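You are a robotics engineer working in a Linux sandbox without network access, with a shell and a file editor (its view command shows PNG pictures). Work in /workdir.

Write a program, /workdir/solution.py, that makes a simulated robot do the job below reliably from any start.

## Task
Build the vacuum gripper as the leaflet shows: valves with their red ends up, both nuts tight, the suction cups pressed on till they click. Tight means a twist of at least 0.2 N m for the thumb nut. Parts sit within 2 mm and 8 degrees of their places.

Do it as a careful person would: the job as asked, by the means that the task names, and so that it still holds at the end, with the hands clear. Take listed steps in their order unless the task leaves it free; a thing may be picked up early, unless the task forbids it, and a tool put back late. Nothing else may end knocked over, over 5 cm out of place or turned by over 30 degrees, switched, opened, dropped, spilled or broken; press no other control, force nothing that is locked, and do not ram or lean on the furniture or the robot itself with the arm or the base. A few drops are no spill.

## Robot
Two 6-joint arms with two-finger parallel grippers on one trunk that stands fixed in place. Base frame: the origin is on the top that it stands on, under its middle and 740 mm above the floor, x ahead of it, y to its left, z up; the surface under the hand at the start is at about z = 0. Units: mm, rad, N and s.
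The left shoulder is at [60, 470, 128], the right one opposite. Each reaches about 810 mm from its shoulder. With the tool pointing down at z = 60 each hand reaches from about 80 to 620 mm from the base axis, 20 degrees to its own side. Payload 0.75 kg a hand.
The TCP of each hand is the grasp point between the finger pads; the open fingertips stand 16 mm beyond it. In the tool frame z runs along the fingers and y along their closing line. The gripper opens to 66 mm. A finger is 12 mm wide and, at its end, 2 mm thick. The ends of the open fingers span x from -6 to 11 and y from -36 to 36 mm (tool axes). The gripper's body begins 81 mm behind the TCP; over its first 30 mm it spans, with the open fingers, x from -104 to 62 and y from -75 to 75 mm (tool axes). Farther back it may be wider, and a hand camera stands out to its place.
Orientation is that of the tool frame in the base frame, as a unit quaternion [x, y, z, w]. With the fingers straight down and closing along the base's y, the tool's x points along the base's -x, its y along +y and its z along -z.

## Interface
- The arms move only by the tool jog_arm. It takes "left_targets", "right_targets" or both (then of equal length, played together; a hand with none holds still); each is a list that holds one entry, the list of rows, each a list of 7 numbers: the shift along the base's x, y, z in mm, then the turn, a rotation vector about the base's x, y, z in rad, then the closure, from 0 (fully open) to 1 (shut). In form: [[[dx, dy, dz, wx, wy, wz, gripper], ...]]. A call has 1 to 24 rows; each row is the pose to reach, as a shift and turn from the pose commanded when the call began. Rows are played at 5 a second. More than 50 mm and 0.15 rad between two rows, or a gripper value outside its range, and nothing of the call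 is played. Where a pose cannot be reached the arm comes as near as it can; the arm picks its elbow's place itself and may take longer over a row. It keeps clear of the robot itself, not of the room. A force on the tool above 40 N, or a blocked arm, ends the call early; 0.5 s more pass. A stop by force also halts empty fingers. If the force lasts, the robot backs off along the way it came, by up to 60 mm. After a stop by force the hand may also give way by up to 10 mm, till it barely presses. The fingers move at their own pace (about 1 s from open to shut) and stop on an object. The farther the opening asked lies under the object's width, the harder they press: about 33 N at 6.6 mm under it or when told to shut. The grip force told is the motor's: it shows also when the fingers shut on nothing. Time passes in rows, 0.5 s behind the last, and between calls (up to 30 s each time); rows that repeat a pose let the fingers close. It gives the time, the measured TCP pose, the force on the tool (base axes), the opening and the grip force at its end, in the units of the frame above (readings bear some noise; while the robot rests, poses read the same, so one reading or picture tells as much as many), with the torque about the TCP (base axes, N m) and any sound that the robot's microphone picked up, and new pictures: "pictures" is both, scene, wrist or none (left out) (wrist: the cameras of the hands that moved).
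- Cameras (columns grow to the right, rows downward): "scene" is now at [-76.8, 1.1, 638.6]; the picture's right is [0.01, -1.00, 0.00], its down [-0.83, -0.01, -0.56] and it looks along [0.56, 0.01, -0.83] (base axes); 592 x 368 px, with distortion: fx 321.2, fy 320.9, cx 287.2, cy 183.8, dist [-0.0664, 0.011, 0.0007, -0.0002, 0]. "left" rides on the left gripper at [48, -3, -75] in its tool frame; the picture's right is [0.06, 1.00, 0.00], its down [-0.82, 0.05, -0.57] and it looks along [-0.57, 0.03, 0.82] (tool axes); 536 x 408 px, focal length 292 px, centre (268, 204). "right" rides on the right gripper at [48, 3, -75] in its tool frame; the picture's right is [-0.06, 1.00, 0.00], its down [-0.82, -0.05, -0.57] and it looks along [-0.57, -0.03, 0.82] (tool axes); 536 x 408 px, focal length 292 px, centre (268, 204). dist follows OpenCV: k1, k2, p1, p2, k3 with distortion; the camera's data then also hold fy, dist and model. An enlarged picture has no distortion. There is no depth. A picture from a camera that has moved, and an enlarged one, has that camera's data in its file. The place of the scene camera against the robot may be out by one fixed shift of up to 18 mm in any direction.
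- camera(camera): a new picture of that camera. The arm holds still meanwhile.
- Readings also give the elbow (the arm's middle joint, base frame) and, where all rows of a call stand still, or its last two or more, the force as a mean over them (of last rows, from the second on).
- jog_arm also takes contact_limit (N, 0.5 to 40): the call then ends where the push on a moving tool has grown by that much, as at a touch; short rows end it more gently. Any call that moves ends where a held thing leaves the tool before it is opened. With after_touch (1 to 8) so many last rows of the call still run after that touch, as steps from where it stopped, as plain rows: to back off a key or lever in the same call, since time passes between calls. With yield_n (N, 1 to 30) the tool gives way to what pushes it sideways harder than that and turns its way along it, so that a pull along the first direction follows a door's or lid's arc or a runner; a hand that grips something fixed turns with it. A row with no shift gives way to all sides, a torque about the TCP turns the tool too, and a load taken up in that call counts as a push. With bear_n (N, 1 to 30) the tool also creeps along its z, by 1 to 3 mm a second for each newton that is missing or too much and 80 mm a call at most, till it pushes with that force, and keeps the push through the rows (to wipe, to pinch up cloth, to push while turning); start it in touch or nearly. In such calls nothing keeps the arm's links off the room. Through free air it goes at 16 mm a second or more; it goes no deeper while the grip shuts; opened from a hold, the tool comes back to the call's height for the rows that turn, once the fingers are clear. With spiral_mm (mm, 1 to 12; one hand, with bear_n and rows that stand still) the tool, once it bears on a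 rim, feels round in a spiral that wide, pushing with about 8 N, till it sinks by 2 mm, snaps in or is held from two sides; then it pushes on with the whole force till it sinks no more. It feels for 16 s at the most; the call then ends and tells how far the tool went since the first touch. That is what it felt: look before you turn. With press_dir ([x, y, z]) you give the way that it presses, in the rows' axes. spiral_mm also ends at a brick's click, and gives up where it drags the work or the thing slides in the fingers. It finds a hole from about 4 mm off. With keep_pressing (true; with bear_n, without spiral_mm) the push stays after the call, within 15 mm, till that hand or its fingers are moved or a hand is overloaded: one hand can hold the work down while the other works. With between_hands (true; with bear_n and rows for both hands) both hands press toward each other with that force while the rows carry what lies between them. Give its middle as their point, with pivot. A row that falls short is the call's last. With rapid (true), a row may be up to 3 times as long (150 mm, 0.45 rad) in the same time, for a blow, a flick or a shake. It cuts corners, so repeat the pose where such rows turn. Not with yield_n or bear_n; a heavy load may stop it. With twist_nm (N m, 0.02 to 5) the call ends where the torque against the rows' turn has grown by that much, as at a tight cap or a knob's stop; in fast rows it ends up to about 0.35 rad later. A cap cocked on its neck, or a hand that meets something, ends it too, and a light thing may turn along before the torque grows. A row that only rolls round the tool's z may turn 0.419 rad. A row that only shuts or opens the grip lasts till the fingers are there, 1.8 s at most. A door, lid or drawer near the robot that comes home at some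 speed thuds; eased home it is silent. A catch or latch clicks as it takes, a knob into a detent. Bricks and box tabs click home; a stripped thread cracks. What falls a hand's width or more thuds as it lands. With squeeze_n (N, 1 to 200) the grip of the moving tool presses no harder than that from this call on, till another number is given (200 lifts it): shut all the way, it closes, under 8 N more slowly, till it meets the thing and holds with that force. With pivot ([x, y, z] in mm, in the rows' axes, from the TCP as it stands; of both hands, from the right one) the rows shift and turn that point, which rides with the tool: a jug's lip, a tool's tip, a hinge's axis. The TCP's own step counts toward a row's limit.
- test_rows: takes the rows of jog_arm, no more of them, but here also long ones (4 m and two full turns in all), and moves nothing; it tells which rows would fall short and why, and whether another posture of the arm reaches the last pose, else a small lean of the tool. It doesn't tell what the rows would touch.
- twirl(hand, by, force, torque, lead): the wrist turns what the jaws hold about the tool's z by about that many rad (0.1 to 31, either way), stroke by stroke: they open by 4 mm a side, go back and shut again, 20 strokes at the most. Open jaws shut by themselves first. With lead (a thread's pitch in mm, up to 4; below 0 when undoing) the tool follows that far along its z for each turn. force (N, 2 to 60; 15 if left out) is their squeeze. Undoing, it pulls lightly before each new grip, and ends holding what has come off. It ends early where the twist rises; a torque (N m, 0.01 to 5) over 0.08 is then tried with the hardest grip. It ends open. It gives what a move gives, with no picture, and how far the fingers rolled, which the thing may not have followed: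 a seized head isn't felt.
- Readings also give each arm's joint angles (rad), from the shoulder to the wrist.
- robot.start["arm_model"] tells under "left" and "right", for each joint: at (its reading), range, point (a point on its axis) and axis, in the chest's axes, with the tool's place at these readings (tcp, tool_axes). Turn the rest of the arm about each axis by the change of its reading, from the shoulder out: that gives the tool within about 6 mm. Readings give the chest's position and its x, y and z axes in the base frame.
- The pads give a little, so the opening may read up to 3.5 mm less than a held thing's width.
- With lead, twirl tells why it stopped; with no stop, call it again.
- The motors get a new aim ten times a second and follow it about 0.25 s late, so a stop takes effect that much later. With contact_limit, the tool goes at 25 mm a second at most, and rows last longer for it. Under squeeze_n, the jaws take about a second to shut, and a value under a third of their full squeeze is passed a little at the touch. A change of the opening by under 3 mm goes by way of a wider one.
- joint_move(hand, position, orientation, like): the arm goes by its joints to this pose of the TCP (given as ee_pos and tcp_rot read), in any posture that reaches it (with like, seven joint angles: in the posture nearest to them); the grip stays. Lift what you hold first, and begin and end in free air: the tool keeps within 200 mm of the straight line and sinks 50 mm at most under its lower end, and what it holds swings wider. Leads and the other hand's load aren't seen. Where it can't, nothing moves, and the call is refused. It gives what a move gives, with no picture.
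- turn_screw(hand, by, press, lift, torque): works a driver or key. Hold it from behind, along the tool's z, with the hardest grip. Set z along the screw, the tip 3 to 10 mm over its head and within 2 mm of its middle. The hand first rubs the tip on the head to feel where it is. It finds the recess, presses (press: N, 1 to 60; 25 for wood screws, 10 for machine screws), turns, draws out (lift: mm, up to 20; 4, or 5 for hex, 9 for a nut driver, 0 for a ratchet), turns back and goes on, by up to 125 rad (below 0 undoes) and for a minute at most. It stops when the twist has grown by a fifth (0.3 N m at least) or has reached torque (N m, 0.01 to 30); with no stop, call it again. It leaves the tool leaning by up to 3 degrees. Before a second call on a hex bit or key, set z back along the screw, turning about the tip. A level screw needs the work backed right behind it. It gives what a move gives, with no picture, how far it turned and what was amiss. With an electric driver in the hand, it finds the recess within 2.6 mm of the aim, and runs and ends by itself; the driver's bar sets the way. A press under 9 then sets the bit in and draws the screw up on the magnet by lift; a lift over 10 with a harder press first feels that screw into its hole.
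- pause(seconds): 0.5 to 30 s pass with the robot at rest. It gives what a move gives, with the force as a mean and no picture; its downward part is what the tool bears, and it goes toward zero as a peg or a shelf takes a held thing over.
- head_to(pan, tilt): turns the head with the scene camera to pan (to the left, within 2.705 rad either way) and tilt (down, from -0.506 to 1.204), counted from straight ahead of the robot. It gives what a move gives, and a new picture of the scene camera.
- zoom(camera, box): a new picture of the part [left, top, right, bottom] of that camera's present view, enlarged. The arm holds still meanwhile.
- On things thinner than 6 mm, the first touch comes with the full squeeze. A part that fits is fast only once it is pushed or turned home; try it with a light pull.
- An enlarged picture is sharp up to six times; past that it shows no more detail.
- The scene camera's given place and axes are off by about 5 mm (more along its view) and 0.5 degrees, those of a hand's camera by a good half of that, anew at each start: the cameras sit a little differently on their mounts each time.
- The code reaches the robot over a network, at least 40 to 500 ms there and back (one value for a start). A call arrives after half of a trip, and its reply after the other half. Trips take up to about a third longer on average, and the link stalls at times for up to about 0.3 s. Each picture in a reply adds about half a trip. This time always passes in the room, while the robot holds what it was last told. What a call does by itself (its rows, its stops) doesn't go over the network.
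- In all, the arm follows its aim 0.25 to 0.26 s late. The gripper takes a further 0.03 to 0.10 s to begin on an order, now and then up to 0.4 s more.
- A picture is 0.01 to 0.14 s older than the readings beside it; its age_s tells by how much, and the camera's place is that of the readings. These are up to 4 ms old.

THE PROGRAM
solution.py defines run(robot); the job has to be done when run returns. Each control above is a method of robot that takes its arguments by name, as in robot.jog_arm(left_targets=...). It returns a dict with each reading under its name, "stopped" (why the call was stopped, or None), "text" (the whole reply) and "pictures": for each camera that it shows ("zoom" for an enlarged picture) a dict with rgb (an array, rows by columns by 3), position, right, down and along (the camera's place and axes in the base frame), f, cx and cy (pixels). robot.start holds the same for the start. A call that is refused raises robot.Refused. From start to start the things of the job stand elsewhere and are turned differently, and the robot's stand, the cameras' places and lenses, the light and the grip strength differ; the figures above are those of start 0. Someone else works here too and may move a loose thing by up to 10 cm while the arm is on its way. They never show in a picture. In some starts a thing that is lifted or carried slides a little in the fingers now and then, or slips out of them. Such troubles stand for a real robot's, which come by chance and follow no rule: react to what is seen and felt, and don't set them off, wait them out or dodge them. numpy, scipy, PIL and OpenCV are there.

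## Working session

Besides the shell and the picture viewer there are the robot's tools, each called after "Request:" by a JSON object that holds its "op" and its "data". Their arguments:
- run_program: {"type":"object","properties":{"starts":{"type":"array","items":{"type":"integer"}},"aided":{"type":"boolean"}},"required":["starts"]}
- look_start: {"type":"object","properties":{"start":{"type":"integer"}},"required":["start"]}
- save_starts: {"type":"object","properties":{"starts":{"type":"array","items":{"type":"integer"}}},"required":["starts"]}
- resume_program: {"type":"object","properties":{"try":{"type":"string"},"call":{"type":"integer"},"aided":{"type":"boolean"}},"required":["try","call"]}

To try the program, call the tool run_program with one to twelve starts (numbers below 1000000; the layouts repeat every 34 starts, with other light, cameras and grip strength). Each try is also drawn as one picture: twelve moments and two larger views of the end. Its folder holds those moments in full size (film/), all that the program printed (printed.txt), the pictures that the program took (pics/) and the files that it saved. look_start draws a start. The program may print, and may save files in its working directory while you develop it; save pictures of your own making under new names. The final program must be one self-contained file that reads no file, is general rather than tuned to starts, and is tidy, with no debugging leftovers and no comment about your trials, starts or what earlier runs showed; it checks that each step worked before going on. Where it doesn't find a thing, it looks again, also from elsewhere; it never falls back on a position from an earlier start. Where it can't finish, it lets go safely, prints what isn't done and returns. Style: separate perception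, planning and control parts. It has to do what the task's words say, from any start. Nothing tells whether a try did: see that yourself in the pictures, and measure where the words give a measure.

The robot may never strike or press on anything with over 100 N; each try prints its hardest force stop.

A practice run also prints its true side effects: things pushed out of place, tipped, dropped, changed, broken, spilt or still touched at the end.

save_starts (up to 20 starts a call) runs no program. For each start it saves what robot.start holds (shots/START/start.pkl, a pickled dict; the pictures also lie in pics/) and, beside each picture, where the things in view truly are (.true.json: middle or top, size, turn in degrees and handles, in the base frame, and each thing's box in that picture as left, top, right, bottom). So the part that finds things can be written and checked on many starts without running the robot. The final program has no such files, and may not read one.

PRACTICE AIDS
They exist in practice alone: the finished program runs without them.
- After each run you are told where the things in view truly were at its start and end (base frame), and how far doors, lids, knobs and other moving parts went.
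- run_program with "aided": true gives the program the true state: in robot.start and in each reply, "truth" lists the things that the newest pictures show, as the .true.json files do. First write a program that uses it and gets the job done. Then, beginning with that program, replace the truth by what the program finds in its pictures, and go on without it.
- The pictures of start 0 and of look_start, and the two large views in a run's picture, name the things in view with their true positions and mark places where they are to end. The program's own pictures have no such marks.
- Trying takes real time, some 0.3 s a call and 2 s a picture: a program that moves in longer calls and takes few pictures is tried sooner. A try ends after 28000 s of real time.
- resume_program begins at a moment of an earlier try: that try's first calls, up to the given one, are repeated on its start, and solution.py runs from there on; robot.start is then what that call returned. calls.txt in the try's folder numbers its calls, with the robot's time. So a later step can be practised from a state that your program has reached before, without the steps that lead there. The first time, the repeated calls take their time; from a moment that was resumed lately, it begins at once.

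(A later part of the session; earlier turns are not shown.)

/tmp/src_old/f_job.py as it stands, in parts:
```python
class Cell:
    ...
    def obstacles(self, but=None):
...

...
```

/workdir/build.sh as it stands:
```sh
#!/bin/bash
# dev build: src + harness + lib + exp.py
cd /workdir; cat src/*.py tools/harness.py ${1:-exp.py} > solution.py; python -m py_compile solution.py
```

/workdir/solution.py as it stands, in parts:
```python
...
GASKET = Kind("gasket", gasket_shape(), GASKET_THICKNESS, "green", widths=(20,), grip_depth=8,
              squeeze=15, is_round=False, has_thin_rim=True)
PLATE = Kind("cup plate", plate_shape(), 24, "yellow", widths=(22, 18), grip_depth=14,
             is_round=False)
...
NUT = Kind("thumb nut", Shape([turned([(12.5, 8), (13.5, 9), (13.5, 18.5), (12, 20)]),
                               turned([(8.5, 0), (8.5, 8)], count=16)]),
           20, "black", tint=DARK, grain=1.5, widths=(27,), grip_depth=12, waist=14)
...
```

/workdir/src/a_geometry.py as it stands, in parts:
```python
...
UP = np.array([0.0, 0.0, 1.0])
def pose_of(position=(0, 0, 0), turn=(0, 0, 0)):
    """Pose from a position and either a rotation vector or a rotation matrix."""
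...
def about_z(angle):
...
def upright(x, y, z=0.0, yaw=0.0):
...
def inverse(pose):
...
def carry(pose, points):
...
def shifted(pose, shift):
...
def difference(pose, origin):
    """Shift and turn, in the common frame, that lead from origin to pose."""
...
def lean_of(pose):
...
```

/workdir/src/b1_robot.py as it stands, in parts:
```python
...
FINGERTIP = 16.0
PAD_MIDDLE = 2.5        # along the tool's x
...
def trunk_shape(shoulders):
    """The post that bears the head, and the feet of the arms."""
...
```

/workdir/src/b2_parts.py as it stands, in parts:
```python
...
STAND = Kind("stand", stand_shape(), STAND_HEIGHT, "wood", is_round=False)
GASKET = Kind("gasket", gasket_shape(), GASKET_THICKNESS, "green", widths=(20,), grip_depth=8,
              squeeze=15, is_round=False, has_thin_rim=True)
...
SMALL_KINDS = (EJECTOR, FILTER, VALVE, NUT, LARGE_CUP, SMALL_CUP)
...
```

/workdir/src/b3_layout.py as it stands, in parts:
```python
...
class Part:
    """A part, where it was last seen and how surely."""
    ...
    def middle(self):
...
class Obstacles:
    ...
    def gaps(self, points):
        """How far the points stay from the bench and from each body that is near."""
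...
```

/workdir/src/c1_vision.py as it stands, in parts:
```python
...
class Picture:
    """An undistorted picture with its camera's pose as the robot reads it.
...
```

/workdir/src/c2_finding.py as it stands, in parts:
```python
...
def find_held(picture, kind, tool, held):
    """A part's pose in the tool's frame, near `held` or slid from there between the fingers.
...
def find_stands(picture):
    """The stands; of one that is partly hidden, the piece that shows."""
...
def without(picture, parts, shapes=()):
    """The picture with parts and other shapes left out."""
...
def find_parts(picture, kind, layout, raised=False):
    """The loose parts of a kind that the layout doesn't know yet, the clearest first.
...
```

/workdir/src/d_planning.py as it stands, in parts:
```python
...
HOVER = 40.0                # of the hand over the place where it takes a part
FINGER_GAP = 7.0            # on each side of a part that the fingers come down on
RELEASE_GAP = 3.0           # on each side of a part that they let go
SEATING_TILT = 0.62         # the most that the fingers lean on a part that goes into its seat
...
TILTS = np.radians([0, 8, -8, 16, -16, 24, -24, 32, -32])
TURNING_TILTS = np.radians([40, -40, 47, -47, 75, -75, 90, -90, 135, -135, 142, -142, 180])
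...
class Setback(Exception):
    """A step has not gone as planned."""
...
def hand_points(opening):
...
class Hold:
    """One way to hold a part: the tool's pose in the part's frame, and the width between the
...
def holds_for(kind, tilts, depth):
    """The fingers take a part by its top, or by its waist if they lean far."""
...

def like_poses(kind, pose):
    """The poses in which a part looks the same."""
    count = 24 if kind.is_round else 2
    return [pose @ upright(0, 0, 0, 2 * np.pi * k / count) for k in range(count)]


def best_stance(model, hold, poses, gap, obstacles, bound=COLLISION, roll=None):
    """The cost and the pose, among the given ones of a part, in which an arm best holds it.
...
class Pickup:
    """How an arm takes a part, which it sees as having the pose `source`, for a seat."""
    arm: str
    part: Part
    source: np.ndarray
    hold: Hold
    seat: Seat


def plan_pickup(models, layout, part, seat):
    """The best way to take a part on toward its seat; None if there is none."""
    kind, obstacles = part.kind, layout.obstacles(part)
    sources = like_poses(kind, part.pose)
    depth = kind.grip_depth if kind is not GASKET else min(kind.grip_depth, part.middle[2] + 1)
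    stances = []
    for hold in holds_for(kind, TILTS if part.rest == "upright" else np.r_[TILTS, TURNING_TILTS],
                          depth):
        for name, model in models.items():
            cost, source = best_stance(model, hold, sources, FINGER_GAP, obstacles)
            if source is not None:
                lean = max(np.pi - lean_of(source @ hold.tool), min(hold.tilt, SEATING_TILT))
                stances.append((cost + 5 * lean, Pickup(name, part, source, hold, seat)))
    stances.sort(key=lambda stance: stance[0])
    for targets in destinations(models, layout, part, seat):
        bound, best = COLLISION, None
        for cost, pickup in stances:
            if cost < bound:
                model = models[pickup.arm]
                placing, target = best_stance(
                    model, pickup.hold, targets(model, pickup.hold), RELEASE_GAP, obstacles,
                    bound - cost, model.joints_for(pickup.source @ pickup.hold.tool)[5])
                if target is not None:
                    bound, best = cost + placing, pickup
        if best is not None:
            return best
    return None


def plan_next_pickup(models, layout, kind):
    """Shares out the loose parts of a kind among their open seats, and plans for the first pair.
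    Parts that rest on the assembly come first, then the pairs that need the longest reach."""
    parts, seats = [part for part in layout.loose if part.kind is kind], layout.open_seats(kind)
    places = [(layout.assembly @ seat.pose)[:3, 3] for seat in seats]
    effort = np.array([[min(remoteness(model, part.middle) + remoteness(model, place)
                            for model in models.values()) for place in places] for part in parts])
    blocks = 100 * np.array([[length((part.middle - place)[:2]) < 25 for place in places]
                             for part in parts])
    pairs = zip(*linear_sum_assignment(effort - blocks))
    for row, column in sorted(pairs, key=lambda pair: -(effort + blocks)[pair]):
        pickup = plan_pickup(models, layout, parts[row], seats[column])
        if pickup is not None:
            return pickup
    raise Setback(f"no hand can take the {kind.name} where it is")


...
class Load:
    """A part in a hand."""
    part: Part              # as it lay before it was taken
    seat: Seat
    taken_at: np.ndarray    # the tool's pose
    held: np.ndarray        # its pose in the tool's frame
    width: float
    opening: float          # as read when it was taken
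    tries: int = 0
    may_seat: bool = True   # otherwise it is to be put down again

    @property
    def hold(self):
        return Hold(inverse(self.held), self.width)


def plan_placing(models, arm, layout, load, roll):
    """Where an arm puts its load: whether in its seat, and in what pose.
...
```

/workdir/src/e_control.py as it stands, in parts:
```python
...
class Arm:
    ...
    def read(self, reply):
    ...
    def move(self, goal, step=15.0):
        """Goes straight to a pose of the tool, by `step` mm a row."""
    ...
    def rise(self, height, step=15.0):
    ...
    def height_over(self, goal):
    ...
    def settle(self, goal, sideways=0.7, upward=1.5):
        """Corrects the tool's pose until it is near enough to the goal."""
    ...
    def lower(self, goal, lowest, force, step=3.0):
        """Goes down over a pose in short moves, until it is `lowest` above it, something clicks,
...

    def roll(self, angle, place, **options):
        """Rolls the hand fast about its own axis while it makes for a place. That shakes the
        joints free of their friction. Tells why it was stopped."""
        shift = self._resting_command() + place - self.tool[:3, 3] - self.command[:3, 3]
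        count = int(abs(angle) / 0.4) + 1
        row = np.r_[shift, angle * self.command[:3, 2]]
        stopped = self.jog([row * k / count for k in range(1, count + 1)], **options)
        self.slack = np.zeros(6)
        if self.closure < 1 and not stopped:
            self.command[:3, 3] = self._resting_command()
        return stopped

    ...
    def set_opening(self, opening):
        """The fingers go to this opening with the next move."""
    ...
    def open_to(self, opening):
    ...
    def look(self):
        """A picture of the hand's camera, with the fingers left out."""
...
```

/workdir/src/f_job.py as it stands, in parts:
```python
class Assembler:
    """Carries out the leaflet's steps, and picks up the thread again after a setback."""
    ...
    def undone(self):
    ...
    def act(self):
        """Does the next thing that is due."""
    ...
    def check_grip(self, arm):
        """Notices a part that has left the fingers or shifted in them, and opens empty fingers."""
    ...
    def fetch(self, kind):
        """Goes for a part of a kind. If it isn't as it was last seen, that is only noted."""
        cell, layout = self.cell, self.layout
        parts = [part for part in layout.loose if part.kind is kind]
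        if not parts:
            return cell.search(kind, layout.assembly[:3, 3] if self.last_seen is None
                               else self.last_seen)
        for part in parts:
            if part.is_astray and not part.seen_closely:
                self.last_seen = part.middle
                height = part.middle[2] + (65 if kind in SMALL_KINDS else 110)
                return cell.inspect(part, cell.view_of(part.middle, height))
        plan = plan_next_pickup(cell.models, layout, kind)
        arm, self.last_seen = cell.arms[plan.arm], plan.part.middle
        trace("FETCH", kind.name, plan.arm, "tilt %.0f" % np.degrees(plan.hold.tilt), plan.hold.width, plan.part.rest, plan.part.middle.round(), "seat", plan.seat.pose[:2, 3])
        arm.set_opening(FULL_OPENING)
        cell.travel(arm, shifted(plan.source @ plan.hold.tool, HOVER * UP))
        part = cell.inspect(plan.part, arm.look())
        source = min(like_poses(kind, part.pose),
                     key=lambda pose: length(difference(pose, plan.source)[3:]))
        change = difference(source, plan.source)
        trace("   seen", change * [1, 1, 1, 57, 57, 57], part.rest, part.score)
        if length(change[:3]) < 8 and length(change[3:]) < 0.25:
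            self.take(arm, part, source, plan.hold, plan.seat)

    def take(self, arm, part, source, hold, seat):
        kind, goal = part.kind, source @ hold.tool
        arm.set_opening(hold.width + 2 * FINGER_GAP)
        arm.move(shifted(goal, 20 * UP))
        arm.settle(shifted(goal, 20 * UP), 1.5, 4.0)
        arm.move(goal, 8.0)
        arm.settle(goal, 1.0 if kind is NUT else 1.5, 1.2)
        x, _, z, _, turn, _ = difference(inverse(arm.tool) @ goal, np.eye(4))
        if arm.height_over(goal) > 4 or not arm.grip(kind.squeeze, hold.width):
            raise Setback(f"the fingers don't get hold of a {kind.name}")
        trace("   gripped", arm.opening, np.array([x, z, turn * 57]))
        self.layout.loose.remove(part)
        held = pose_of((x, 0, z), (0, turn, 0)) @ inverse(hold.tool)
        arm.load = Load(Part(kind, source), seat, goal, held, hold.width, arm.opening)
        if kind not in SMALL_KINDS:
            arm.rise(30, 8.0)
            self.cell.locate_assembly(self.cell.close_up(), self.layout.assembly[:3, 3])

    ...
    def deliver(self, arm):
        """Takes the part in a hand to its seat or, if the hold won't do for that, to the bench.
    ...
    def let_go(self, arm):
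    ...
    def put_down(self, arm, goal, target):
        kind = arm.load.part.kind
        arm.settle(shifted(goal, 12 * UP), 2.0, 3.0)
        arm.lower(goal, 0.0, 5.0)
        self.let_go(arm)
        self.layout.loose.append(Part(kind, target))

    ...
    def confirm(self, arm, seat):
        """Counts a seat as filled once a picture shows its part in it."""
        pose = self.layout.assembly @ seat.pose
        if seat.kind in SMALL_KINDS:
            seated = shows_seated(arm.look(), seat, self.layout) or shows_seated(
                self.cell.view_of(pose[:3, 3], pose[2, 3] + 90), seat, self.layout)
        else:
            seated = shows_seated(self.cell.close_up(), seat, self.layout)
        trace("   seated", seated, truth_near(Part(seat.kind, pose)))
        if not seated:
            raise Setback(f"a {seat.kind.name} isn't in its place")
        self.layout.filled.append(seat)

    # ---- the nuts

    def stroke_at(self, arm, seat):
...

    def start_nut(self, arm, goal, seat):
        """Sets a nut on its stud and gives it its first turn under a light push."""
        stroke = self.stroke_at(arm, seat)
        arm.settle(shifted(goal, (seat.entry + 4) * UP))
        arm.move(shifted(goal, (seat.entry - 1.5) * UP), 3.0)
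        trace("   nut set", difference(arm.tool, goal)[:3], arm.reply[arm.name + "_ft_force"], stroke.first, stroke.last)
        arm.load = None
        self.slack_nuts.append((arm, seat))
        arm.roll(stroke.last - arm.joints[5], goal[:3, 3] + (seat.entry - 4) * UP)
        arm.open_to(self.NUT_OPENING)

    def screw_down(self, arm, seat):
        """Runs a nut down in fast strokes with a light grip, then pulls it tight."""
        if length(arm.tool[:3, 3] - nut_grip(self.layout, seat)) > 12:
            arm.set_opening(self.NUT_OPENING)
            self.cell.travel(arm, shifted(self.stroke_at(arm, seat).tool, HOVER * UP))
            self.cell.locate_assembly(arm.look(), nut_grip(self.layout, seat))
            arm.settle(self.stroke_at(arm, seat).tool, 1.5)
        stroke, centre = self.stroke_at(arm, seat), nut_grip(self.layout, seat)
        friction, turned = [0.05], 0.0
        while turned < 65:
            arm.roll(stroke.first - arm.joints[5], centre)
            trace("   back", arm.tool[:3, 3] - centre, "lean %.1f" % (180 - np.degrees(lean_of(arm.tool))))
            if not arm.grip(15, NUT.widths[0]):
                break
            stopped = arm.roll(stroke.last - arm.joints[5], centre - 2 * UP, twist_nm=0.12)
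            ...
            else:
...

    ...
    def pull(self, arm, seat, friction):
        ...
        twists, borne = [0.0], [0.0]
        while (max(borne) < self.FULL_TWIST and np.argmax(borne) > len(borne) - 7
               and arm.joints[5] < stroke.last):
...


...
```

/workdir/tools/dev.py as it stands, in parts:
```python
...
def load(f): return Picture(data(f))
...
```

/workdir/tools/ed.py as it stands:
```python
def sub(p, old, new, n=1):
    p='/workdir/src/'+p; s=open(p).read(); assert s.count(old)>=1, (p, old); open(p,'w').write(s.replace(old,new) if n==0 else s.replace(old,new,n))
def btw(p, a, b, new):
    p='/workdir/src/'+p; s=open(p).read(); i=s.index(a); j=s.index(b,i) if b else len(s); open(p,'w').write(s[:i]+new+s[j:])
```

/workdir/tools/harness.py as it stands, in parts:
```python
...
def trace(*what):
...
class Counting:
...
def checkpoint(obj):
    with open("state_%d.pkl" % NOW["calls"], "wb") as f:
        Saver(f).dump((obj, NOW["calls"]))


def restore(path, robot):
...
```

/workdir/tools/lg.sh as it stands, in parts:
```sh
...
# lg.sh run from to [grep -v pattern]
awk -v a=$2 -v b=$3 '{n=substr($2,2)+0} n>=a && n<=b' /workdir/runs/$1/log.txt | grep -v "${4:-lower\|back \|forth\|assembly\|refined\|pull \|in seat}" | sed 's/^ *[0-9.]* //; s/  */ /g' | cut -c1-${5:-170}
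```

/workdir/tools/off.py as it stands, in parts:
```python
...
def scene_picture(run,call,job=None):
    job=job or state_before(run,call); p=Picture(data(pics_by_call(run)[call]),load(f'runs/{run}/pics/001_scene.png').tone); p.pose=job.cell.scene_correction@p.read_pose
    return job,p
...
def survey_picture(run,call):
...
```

```bash
cd /workdir && cat > /tmp/e.py <<'E'
exec(open('/workdir/tools/ed.py').read())
sub('f_job.py','''        arm.lower(goal, 0.0, 5.0)
        self.let_go(arm)
''','''        if arm.lower(goal, 0.0, 5.0) > 7 and arm.load.tries < 2 * self.MOST_TRIES:
            raise Setback(f"a {kind.name} meets something before it is down")
        self.let_go(arm)
''')
sub('f_job.py','np.argmax(borne) > len(borne) - 7','np.argmax(borne) > len(borne) - 9')
sub('f_job.py','''        self.layout.filled.append(seat)
''','''        self.layout.filled.append(seat)
        self.in_doubt = seat.kind is PLATE      # the stands are in view now
''')
E
python /tmp/e.py; ls runs/023_start0/state_2[89]* runs/023_start4/state_19* runs/023_start7/state_21*; grep -n "gripped\|FETCH thumb" runs/023_start0/log.txt | sed -n '11,16p'
cat > tools/exp_res.py <<'E'


def resumed(robot, run, call):
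    import json
    from PIL import Image
    def pic(f):
        d = json.load(open(f.replace('.png', '.json'))); d['rgb'] = np.array(Image.open(f).convert('RGB')); return Picture(d)
    base = '/workdir/runs/%s/' % run
    job = restore(base + 'state_%d.pkl' % call, Counting(robot))
    first = '/workdir/runs/023_start%s/' % run.split('start')[1]
    for arm in job.cell.arms.values():
        if not hasattr(arm, 'tone'): arm.tone = pic(first + 'pics/000_%s.png' % arm.name).tone
    if not hasattr(job.cell.scene, 'tone'): job.cell.scene.tone = pic(first + 'pics/001_scene.png').tone
    job.layout.trunk = trunk_shape([a.kinematics.shoulder for a in job.cell.arms.values()])
    return job


START = int(os.getcwd().split('start')[1])
E
cat tools/exp_res.py - > exp.py <<'E'


def gasket_exp(job):
    cell = job.cell
    for depth, force in ((8, 15), (8, 15), (6, 15), (6, 33), (8, 33), (10, 15), (10, 33), (12, 15), (8, 15), (5, 33)):
        GASKET.grip_depth, GASKET.squeeze = depth, force
        try:
            for _ in range(4):
                if not any(a.load for a in cell.arms.values()): job.act()
            arm = next(a for a in cell.arms.values() if a.load)
            o = [arm.load.opening, arm.opening]; home = arm.tool
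            arm.move(shifted(home, (0, 0, 70)), 25); o.append(arm.opening)
            arm.move(shifted(home, (-20, -80, 70)), 25); o.append(arm.opening)
            arm.move(home, 25); o.append(arm.opening)
            held = find_held(arm.look(), GASKET, arm.tool, arm.load.held)
            trace("RESULT", depth, force, o, None if held is None else (carry(held, (0, 0, 3)), difference(held, arm.load.held)[3:] * 57))
            arm.load.may_seat = False
            while arm.load: job.act()
        except Setback as e:
            trace("RESULT", depth, force, "setback", e); job.in_doubt = True; job.check_grip(arm)


def nut_exp(job):
    arm = next(a for a in job.cell.arms.values() if a.load)
    def trial(arm, goal, seat):
        stroke = job.stroke_at(arm, seat)
        for dx, dy, push in ((0, 0, 2.5), (0, 0, -2), (1.5, 0, 2.5), (-1.5, 0, 2.5), (0, 1.5, 2.5), (0, -1.5, 2.5), (3, 0, 2.5), (-3, 0, 2.5), (0, 3, 2.5), (0, -3, 2.5), (0, 0, 0.5)):
            g = shifted(goal, (dx, dy, 0))
            arm.settle(shifted(g, (seat.entry + 5) * UP))
            h = arm.lower(g, seat.entry - 6, 4.0, 2.0) if push > 0 else arm.lower(g, seat.entry + 2, 4.0, 2.0)
            a = difference(arm.tool, goal)[:3]; f0 = arm.push
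            arm.roll(stroke.last - arm.joints[5], g[:3, 3] + (h - max(push, 0)) * UP)
            b = difference(arm.tool, goal)[:3]; f1 = arm.push
            arm.rise(5, 5.0)
            c = difference(arm.tool, goal)[:3]; f2 = arm.push
            trace("RESULT", (dx, dy, push), a, f0, "| rolled", b, f1, "| pulled", c, f2, arm.opening)
            arm.roll(stroke.first - 0.5 - arm.joints[5], g[:3, 3] + (h + 1.5) * UP)
            arm.rise(8, 5.0)
            trace("RESULT   off", difference(arm.tool, goal)[:3], arm.push, arm.opening)
            arm.move(shifted(goal, (seat.entry + 13) * UP))
            held = find_held(arm.look(), NUT, arm.tool, arm.load.held)
        arm.load = None
    job.start_nut = trial
    while arm.load: job.deliver(arm)


def run(robot):
    call, exp = {1: (201, gasket_exp), 4: (197, gasket_exp), 7: (210, gasket_exp), 6: (317, nut_exp), 0: (294, nut_exp)}[START]
    exp(resumed(robot, '023_start%d' % START, call))
E
./build.sh
```

```text
runs/023_start0/state_282.pkl
runs/023_start0/state_289.pkl
runs/023_start0/state_296.pkl
runs/023_start4/state_197.pkl
runs/023_start7/state_210.pkl
runs/023_start7/state_217.pkl
138: 364.1 #244    gripped 17.7 [ 0.02 -0.13 -0.21]
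160: 446.7 #289 FETCH thumb nut right tilt 0 27 upright [154. 104.  10.] seat [105.   0.]
163: 459.5 #296    gripped 25.9 [-0.04 -0.68 -0.31]
192: 556.1 #345 FETCH thumb nut left tilt 0 27 upright [421. 232.  10.] seat [-105.    0.]
195: 569.2 #352    gripped 25.8 [ 0.77 -0.42 -0.29]
239: 718.4 #431    gripped 38.7 [-0.16  0.16  0.08]
```

```bash
cd /workdir && sed -i 's/0: (294, nut_exp)/0: (296, nut_exp)/' exp.py && ./build.sh
```

```text
(no output)
```

Request:
{"op": "resume_program", "data": {"try": "023_start1", "call": 201, "aided": true}}

```text
start 1: the program ran to its end; ended at 534 s after 201 calls; force stops 0; side effects: none; picture: runs/024_start1/film.png
truly, at the start (base frame, mm): gripper housing middle [290.0, -40.0, 24.0], turned -90.0 degrees; check valve middle [139.0, 215.0, 11.0], turned -73.0 degrees; check valve middle [493.0, 141.0, 11.0], turned 61.0 degrees; check valve middle [457.0, 253.0, 11.0], turned -97.0 degrees; check valve middle [441.0, 121.0, 11.0], turned -138.0 degrees; check valve middle [513.0, -124.0, 11.0], turned 161.0 degrees; check valve middle [406.0, 90.0, 11.0], turned 14.0 degrees; filter cartridge middle [430.0, 321.0, 11.0], turned -108.0 degrees; ejector cartridge middle [412.0, 212.0, 11.0], turned 55.0 degrees; fiber gasket middle [291.0, 255.0, 16.0], turned -94.0 degrees; cup plate middle [344.0, -346.0, 26.0], turned -96.0 degrees; thumb nut middle [456.0, -36.0, 10.0], turned -131.0 degrees; thumb nut middle [130.0, -45.0, 10.0], turned -171.0 degrees; large suction cup middle [400.0, 33.0, 18.0], turned 171.0 degrees; large suction cup middle [140.0, -262.0, 18.0], turned 141.0 degrees; large suction cup middle [429.0, -164.0, 18.0], turned 86.0 degrees
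truly, at the end (base frame, mm): gripper housing middle [290.0, -40.0, 24.0], turned -90.0 degrees; check valve middle [312.0, 27.0, 17.0], turned 3.0 degrees; check valve middle [248.0, 28.0, 17.0], turned -43.0 degrees; check valve middle [248.0, -108.0, 17.0], turned -172.0 degrees; check valve middle [313.0, -40.0, 17.0], turned -108.0 degrees; check valve middle [313.0, -108.0, 17.0], turned -34.0 degrees; check valve middle [248.0, -40.0, 17.0], turned -78.0 degrees; filter cartridge middle [280.0, -2.0, 17.0], turned -153.0 degrees; ejector cartridge middle [280.0, -78.0, 17.0], turned 90.0 degrees; fiber gasket middle [294.0, 250.0, 16.0], turned -94.0 degrees; cup plate middle [344.0, -346.0, 26.0], turned -96.0 degrees; thumb nut middle [456.0, -36.0, 10.0], turned -131.0 degrees; thumb nut middle [130.0, -45.0, 10.0], turned -171.0 degrees; large suction cup middle [400.0, 33.0, 18.0], turned 171.0 degrees; large suction cup middle [140.0, -262.0, 18.0], turned 141.0 degrees; large suction cup middle [429.0, -164.0, 18.0], turned 86.0 degrees
Setback: a gasket has slipped out of the left hand
```

Request:
{"op": "resume_program", "data": {"try": "023_start6", "call": 317, "aided": true}}

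```text
start 6: the program ran to its end; ended at 790 s after 124 calls; force stops 0; side effects: vg nut1 is still touched; picture: runs/025_start6/film.png
truly, at the start (base frame, mm): gripper housing middle [245.0, -42.0, 24.0], turned 65.0 degrees; check valve middle [394.0, -141.0, 11.0], turned 81.0 degrees; check valve middle [128.0, 188.0, 11.0], turned 27.0 degrees; check valve middle [439.0, 223.0, 11.0], turned -104.0 degrees; check valve middle [476.0, -21.0, 11.0], turned 103.0 degrees; check valve middle [403.0, 92.0, 11.0], turned -32.0 degrees; check valve middle [512.0, 173.0, 11.0], turned 126.0 degrees; filter cartridge middle [440.0, 347.0, 11.0], turned 150.0 degrees; ejector cartridge middle [392.0, 207.0, 11.0], turned 94.0 degrees; fiber gasket middle [288.0, 240.0, 16.0], turned -92.0 degrees; cup plate middle [322.0, -348.0, 26.0], turned -77.0 degrees; thumb nut middle [495.0, 27.0, 10.0], turned 135.0 degrees; thumb nut middle [386.0, 161.0, 10.0], turned -18.0 degrees; large suction cup middle [469.0, -343.0, 18.0], turned -83.0 degrees; large suction cup middle [403.0, -1.0, 18.0], turned -3.0 degrees; large suction cup middle [425.0, -68.0, 18.0], turned 5.0 degrees
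truly, at the end (base frame, mm): gripper housing middle [244.0, -42.0, 24.0], turned 65.0 degrees; fiber gasket middle [254.0, -45.0, 32.0], turned -114.0 degrees; cup plate middle [253.0, -45.0, 45.0], turned -114.0 degrees; thumb nut middle [119.0, 25.0, 10.0], turned 105.0 degrees; thumb nut middle [301.0, 50.0, 60.0], turned 92.0 degrees; large suction cup middle [469.0, -343.0, 18.0], turned -83.0 degrees; large suction cup middle [403.0, -1.0, 18.0], turned -3.0 degrees; large suction cup middle [425.0, -68.0, 18.0], turned 5.0 degrees; large suction cup middle [464.0, -410.0, 18.0], turned 109.0 degrees; small suction cup middle [173.0, -305.0, 16.0], turned 107.0 degrees; small suction cup middle [533.0, -329.0, 16.0], turned 47.0 degrees; gasket rest middle [288.0, 240.0, 7.0], turned -92.0 degrees; plate rest middle [322.0, -348.0, 7.0], turned -77.0 degrees; leaflet middle [655.0, -56.0, 133.0], turned -87.0 degrees
```

```bash
cd /workdir; for r in 024_start1 025_start6; do echo == $r; grep "RESULT\|LOST" runs/$r/log.txt | sed 's/^ *[0-9.]* //; s/  */ /g; s/array//g' | cut -c1-190; done
```

```text
== 024_start1
#210 RESULT 8 15 setback the left arm was stopped: stopped in row 1 (left hand): the held thing left the tool; the commanded pose is now the measured one
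#210 LOST gasket [290.28 253.91 58.61]
#227 RESULT 8 15 [19.6, 19.6, 19.6, 19.6, 19.6] (([ 2.12, -0.07, 7.96]), ([ 0.14, -0.02, -0.13]))
#248 RESULT 6 15 [19.6, 19.6, 19.6, 19.6, 19.6] (([ 2.18, -0.06, 9.83]), ([ 0.1 , 0.14, -0.07]))
#269 RESULT 6 33 [19.1, 19.1, 19.1, 19.1, 19.1] (([ 2.29, -0.06, 10.82]), ([ 0.14, -0.28, 0.04]))
#290 RESULT 8 33 [19.1, 19.1, 19.1, 19.1, 19.1] (([ 1.15, -0.03, 7.23]), ([ 0.2 , -0.08, -0.38]))
#310 RESULT 10 15 [19.6, 19.6, 19.6, 19.6, 19.6] (([ 1.6 , -0.05, 5.22]), ([ 0.29, 0.07, -0.13]))
#330 RESULT 10 33 [19.1, 19.1, 19.1, 19.1, 19.1] (([ 2.16, -0.06, 7.23]), ([-0.09, 0.23, 0.06]))
#351 RESULT 12 15 [19.6, 19.6, 19.6, 19.6, 19.6] (([ 1.45, -0.07, 4.91]), ([-0.2 , 0.32, -0.04]))
#372 RESULT 8 15 [19.6, 19.6, 19.6, 19.6, 19.6] (([ 2.08, -0.05, 7.88]), ([0.01, 0.16, 0.21]))
#393 RESULT 5 33 [19.1, 19.1, 19.1, 19.1, 19.1] (([ 2.34, -0.07, 11.04]), ([ 0.03, -0.22, 0.04]))
== 025_start6
#331 RESULT (0, 0, 2.5) [-1.44 -0.12 6.99] 11.3 | rolled [-1.43 -0.11 5.94] -6.5 | pulled [-2.8 0.6 6.2] -14.5 25.8
#333 RESULT off [ 1.15 0.51 14.14] -2.4 25.8
#341 RESULT (0, 0, -2) [ 1.09 -0.16 9.05] 2.3 | rolled [-1.53 0.63 6.82] -9.2 | pulled [-2.98 0.91 9.28] -14.4 25.8
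#343 RESULT off [ 1.68 -0.99 21.63] -3.1 25.8
#350 RESULT (1.5, 0, 2.5) [ 1.5 -0.07 12.92] 6.6 | rolled [ 1.61 -0.09 13.5 ] -0.5 | pulled [ 2.02 -0.76 17.19] -1.9 25.4
#352 RESULT off [ 4. 0.78 17.95] -1.8 25.4
#362 RESULT (-1.5, 0, 2.5) [-1.91 0.82 12.15] 8.2 | rolled [-1.88 1.17 11.33] -1.8 | pulled [-3.5 2.11 11.57] -13.2 25.4
#364 RESULT off [-0.82 -1. 21.8 ] -2.6 25.4
#371 RESULT (0, 1.5, 2.5) [-0.73 0.83 12.37] 12.6 | rolled [-1.06 0.94 11.56] -2.0 | pulled [-3.26 2.93 11.68] -12.9 25.4
#373 RESULT off [-0.33 3.17 18.56] -2.1 25.4
#381 RESULT (0, -1.5, 2.5) [-0.66 -1.83 13. ] 6.3 | rolled [-1.3 -3. 13.06] -0.1 | pulled [-1.58 -2.21 14.41] -2.4 25.4
#383 RESULT off [ 0.83 0.25 17.96] -3.2 25.4
#393 RESULT (3, 0, 2.5) [ 5.51 0.27 12.93] 10.1 | rolled [ 3.43 -1.1 13.17] 0.3 | pulled [ 3.25 -1.02 16.36] -2.6 25.4
#395 RESULT off [ 5.23 -0.87 18.34] -3.3 25.4
#405 RESULT (-3, 0, 2.5) [-1.46 0.41 12.55] 10.6 | rolled [-0.3 -1.34 11.68] 6.0 | pulled [-1.04 -1.35 11.79] -11.4 25.4
#407 RESULT off [-9.17 -5.33 20.72] -3.7 25.4
#416 RESULT (0, 3, 2.5) [ 0.21 2.25 13.91] 5.8 | rolled [ 2.02 3.63 14.1 ] 1.4 | pulled [ 1.55 4.9 15.25] -1.9 25.4
#418 RESULT off [ 1.86 6.2 17.99] -3.7 25.4
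#425 RESULT (0, -3, 2.5) [ 0.1 -3.97 13.71] 11.0 | rolled [-1.31 -3.25 13.83] 0.1 | pulled [-0.42 -4.32 18.62] -1.3 25.4
#427 RESULT off [ 3.17 -2.73 19.47] -3.1 25.4
#437 RESULT (0, 0, 0.5) [ 0.26 0.23 15.11] 15.3 | rolled [-3.53 0.48 12. ] 5.9 | pulled [-3.97 0.84 12.09] -5.9 25.4
#439 RESULT off [ 2.75 4.75 16.54] -1.0 25.4
```

```bash
cd /workdir
cat > /tmp/e.py <<'E'
exec(open('/workdir/tools/ed.py').read())
sub('b2_parts.py','widths=(20,), grip_depth=8,','widths=(20,), grip_depth=9,')
sub('e_control.py','''    def roll(self, angle''','''    def is_held_down(self):
        """Pulls up lightly. Tells whether what is in the hand is fast; if not, the hand rises."""
        start = self.tool
        for _ in range(3):
            before = self.tool
            self.rise(4.5, 4.5)
            trace("     pulled", self.height_over(before), self.push)
            if self.push < -6 and self.height_over(before) < 2.7:
                return True
        return self.height_over(start) < 2

    def roll(self, angle''')
btw('f_job.py','    def start_nut','    def screw_down','''    def start_nut(self, arm, goal, seat):
        """Sets a nut on its stud and gives it its first turn under a light push. It is let go
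        only if its thread has caught. Each further try aims a little to another side."""
        stroke, load = self.stroke_at(arm, seat), arm.load
        aside = 1.5 * about_z(2.4 * load.misses)[:, 0] * (load.misses > 1)
        goal = shifted(goal, aside)
        arm.settle(shifted(goal, (seat.entry + 4) * UP))
        height = arm.lower(goal, seat.entry - 5, 4.0, 2.0)
        trace("   nut set", difference(arm.tool, goal)[:3], arm.reply[arm.name + "_ft_force"], stroke.first, stroke.last)
        arm.roll(stroke.last - arm.joints[5], goal[:3, 3] + (height - 2.5) * UP)
        load.misses += 1
        if arm.is_held_down():
            arm.load = None
            self.slack_nuts.append((arm, seat))
            arm.open_to(self.NUT_OPENING)

''')
sub('d_planning.py','''    tries: int = 0
''','''    tries: int = 0          # to bring it over its place
    misses: int = 0         # of its seat
''')
sub('d_planning.py','''def like_poses(''','''def end_holds(kind):
    """The fingers take a lying part by its two ends."""
    spins = [0] if kind.is_round else np.arange(12) * np.pi / 12
    for spin, side in itertools.product(spins, (-1, 1)):
        tool = upright(0, 0, kind.height / 2, spin) @ pose_of(turn=(side * np.pi / 2, 0, 0))
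        yield Hold(tool @ pose_of((-PAD_MIDDLE, 0, 4 - FINGERTIP)), kind.height)


def like_poses(''')
sub('d_planning.py','FINGER_GAP = 7.0            # on each side of a part that the fingers come down on','FINGER_GAPS = 7.0, 3.5      # on each side of a part that the fingers come down on')
sub('d_planning.py','''    hold: Hold
    seat: Seat


def plan_pickup(models, layout, part, seat):''','''    hold: Hold
    gap: float
    seat: Seat


def plan_pickup(models, layout, part, seat, gap):''')
btw('d_planning.py','    stances = []\n    for hold in holds_for','    stances.sort','''    holds = list(holds_for(kind, TILTS, depth))
    if part.rest != "upright" and kind in SMALL_KINDS:
        holds += [*holds_for(kind, TURNING_TILTS, depth), *([] if kind.has_thin_rim else end_holds(kind))]
    stances = []
    for hold, (name, model) in itertools.product(holds, models.items()):
        cost, source = best_stance(model, hold, sources, gap, obstacles)
        if source is not None:
            lean = max(np.pi - lean_of(source @ hold.tool), min(hold.tilt, SEATING_TILT))
            stances.append((cost + 5 * lean, Pickup(name, part, source, hold, gap, seat)))
''')
btw('d_planning.py','    pairs = zip(*linear_sum','        if pickup is not None:','''    pairs = sorted(zip(*linear_sum_assignment(effort - blocks)),
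                   key=lambda pair: -(effort + blocks)[pair])
    for gap, (row, column) in itertools.product(FINGER_GAPS, pairs):
        pickup = plan_pickup(models, layout, parts[row], seats[column], gap)
''')
sub('f_job.py','self.take(arm, part, source, plan.hold, plan.seat)','self.take(arm, part, source, plan)')
sub('f_job.py','''    def take(self, arm, part, source, hold, seat):
        kind, goal = part.kind, source @ hold.tool
        arm.set_opening(hold.width + 2 * FINGER_GAP)''','''    def take(self, arm, part, source, plan):
        kind, hold, goal = part.kind, plan.hold, source @ plan.hold.tool
        arm.set_opening(hold.width + 2 * plan.gap)''')
sub('f_job.py','Load(Part(kind, source), seat, goal','Load(Part(kind, source), plan.seat, goal')
E
python /tmp/e.py; grep -n "FINGER_GAP\b" src/*.py tools/plan_all.py; cat > /tmp/t.py <<'E'
exec(open('/workdir/tools/off.py').read())
trace=lambda *a:0
for run,call in (('023_start6',397),('023_start4',327)):
    job,p=survey_picture(run,call); L=job.layout; L.loose=[q for q in L.loose if q.kind is not NUT]
    L.stands=find_stands(without(p,L.built+L.loose,L.furniture))
    f=[q for q in find_parts(p,NUT,L) if q.rest!='upright']; L.loose+=f; print([(q.rest,round(q.score,2),q.middle.round()) for q in f])
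    t=time.process_time(); pl=plan_next_pickup(job.cell.models,L,NUT); T=pl.source@pl.hold.tool
    print(pl.arm,pl.gap,pl.hold.width,round(57*pl.hold.tilt),round(180-57*lean_of(T)),L.obstacles(pl.part).gaps(carry(T,hand_points(pl.hold.width+2*pl.gap))).min(),time.process_time()-t)
    ld=Load(Part(NUT,pl.source),pl.seat,T,inverse(pl.hold.tool),pl.hold.width,26); L.loose.remove(pl.part)
    s,tg=plan_placing(job.cell.models,pl.arm,L,ld,0); print(s,tg[:3,3],57*lean_of(tg))
E
python /tmp/t.py
```

```text
[('lying', 0.82, array([259., 115.,  14.]))]
left 7.0 27 40 51 0.7618100229312361 0.1419596299999999
False [140. 200.   0.] 0.0
[('upside down', 0.75, array([233., 166.,  10.]))]
left 7.0 27 141 39 1.0951492167868633 0.33054794
False [374.51 221.91  13.5 ] 89.5353906273091
```

```bash
cd /workdir && cat > /tmp/e.py <<'E'
exec(open('/workdir/tools/ed.py').read())
sub('d_planning.py','FINGER_GAPS = 7.0, 3.5      # on each side of a part that the fingers come down on','FINGER_GAPS = {7.0: 0.0, 4.0: 2.0}  # on each side of a part to be taken, with the cost of each')
sub('d_planning.py','def plan_pickup(models, layout, part, seat, gap):','def plan_pickup(models, layout, part, seat):')
sub('d_planning.py','''    for hold, (name, model) in itertools.product(holds, models.items()):
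        cost, source = best_stance(model, hold, sources, gap, obstacles)
''','''    for hold, name, gap in itertools.product(holds, models, FINGER_GAPS):
        cost, source = best_stance(models[name], hold, sources, gap, obstacles)
''')
sub('d_planning.py','''            stances.append((cost + 5 * lean, Pickup(name, part, source, hold, gap, seat)))''','''            stances.append((cost + 5 * lean + FINGER_GAPS[gap],
                            Pickup(name, part, source, hold, gap, seat)))''')
btw('d_planning.py','    pairs = sorted(zip(*linear_sum','        if pickup is not None:','''    pairs = zip(*linear_sum_assignment(effort - blocks))
    for row, column in sorted(pairs, key=lambda pair: -(effort + blocks)[pair]):
        pickup = plan_pickup(models, layout, parts[row], seats[column])
''')
sub('f_job.py','''"tilt %.0f" % np.degrees(plan.hold.tilt), plan.hold.width,''','''"tilt %.0f" % np.degrees(plan.hold.tilt), plan.hold.width, plan.gap,''')
E
python /tmp/e.py; python /tmp/t.py; cat > tools/exp_full.py <<'E'


def run(robot):
    job = Assembler(Counting(robot))
    try:
        job.run()
    except Exception:
        trace("CRASH", traceback.format_exc())
        raise
    trace("END", job.undone(), "cpu", time.process_time())
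E
./build.sh tools/exp_full.py; free -m; df -h /workdir | tail -1
```

```text
[('lying', 0.82, array([259., 115.,  14.]))]
left 7.0 27 40 51 0.7618100229312361 0.19592004000000007
False [140. 200.   0.] 0.0
[('upside down', 0.75, array([233., 166.,  10.]))]
left 7.0 27 141 39 1.0951492167868633 0.5845883299999999
False [374.51 221.91  13.5 ] 89.5353906273091
               total        used        free      shared  buff/cache   available
Mem:            3984         389        3499          13         323        3594
Swap:              0           0           0
/dev/vda        252G  2.4G   79G   3% /
```

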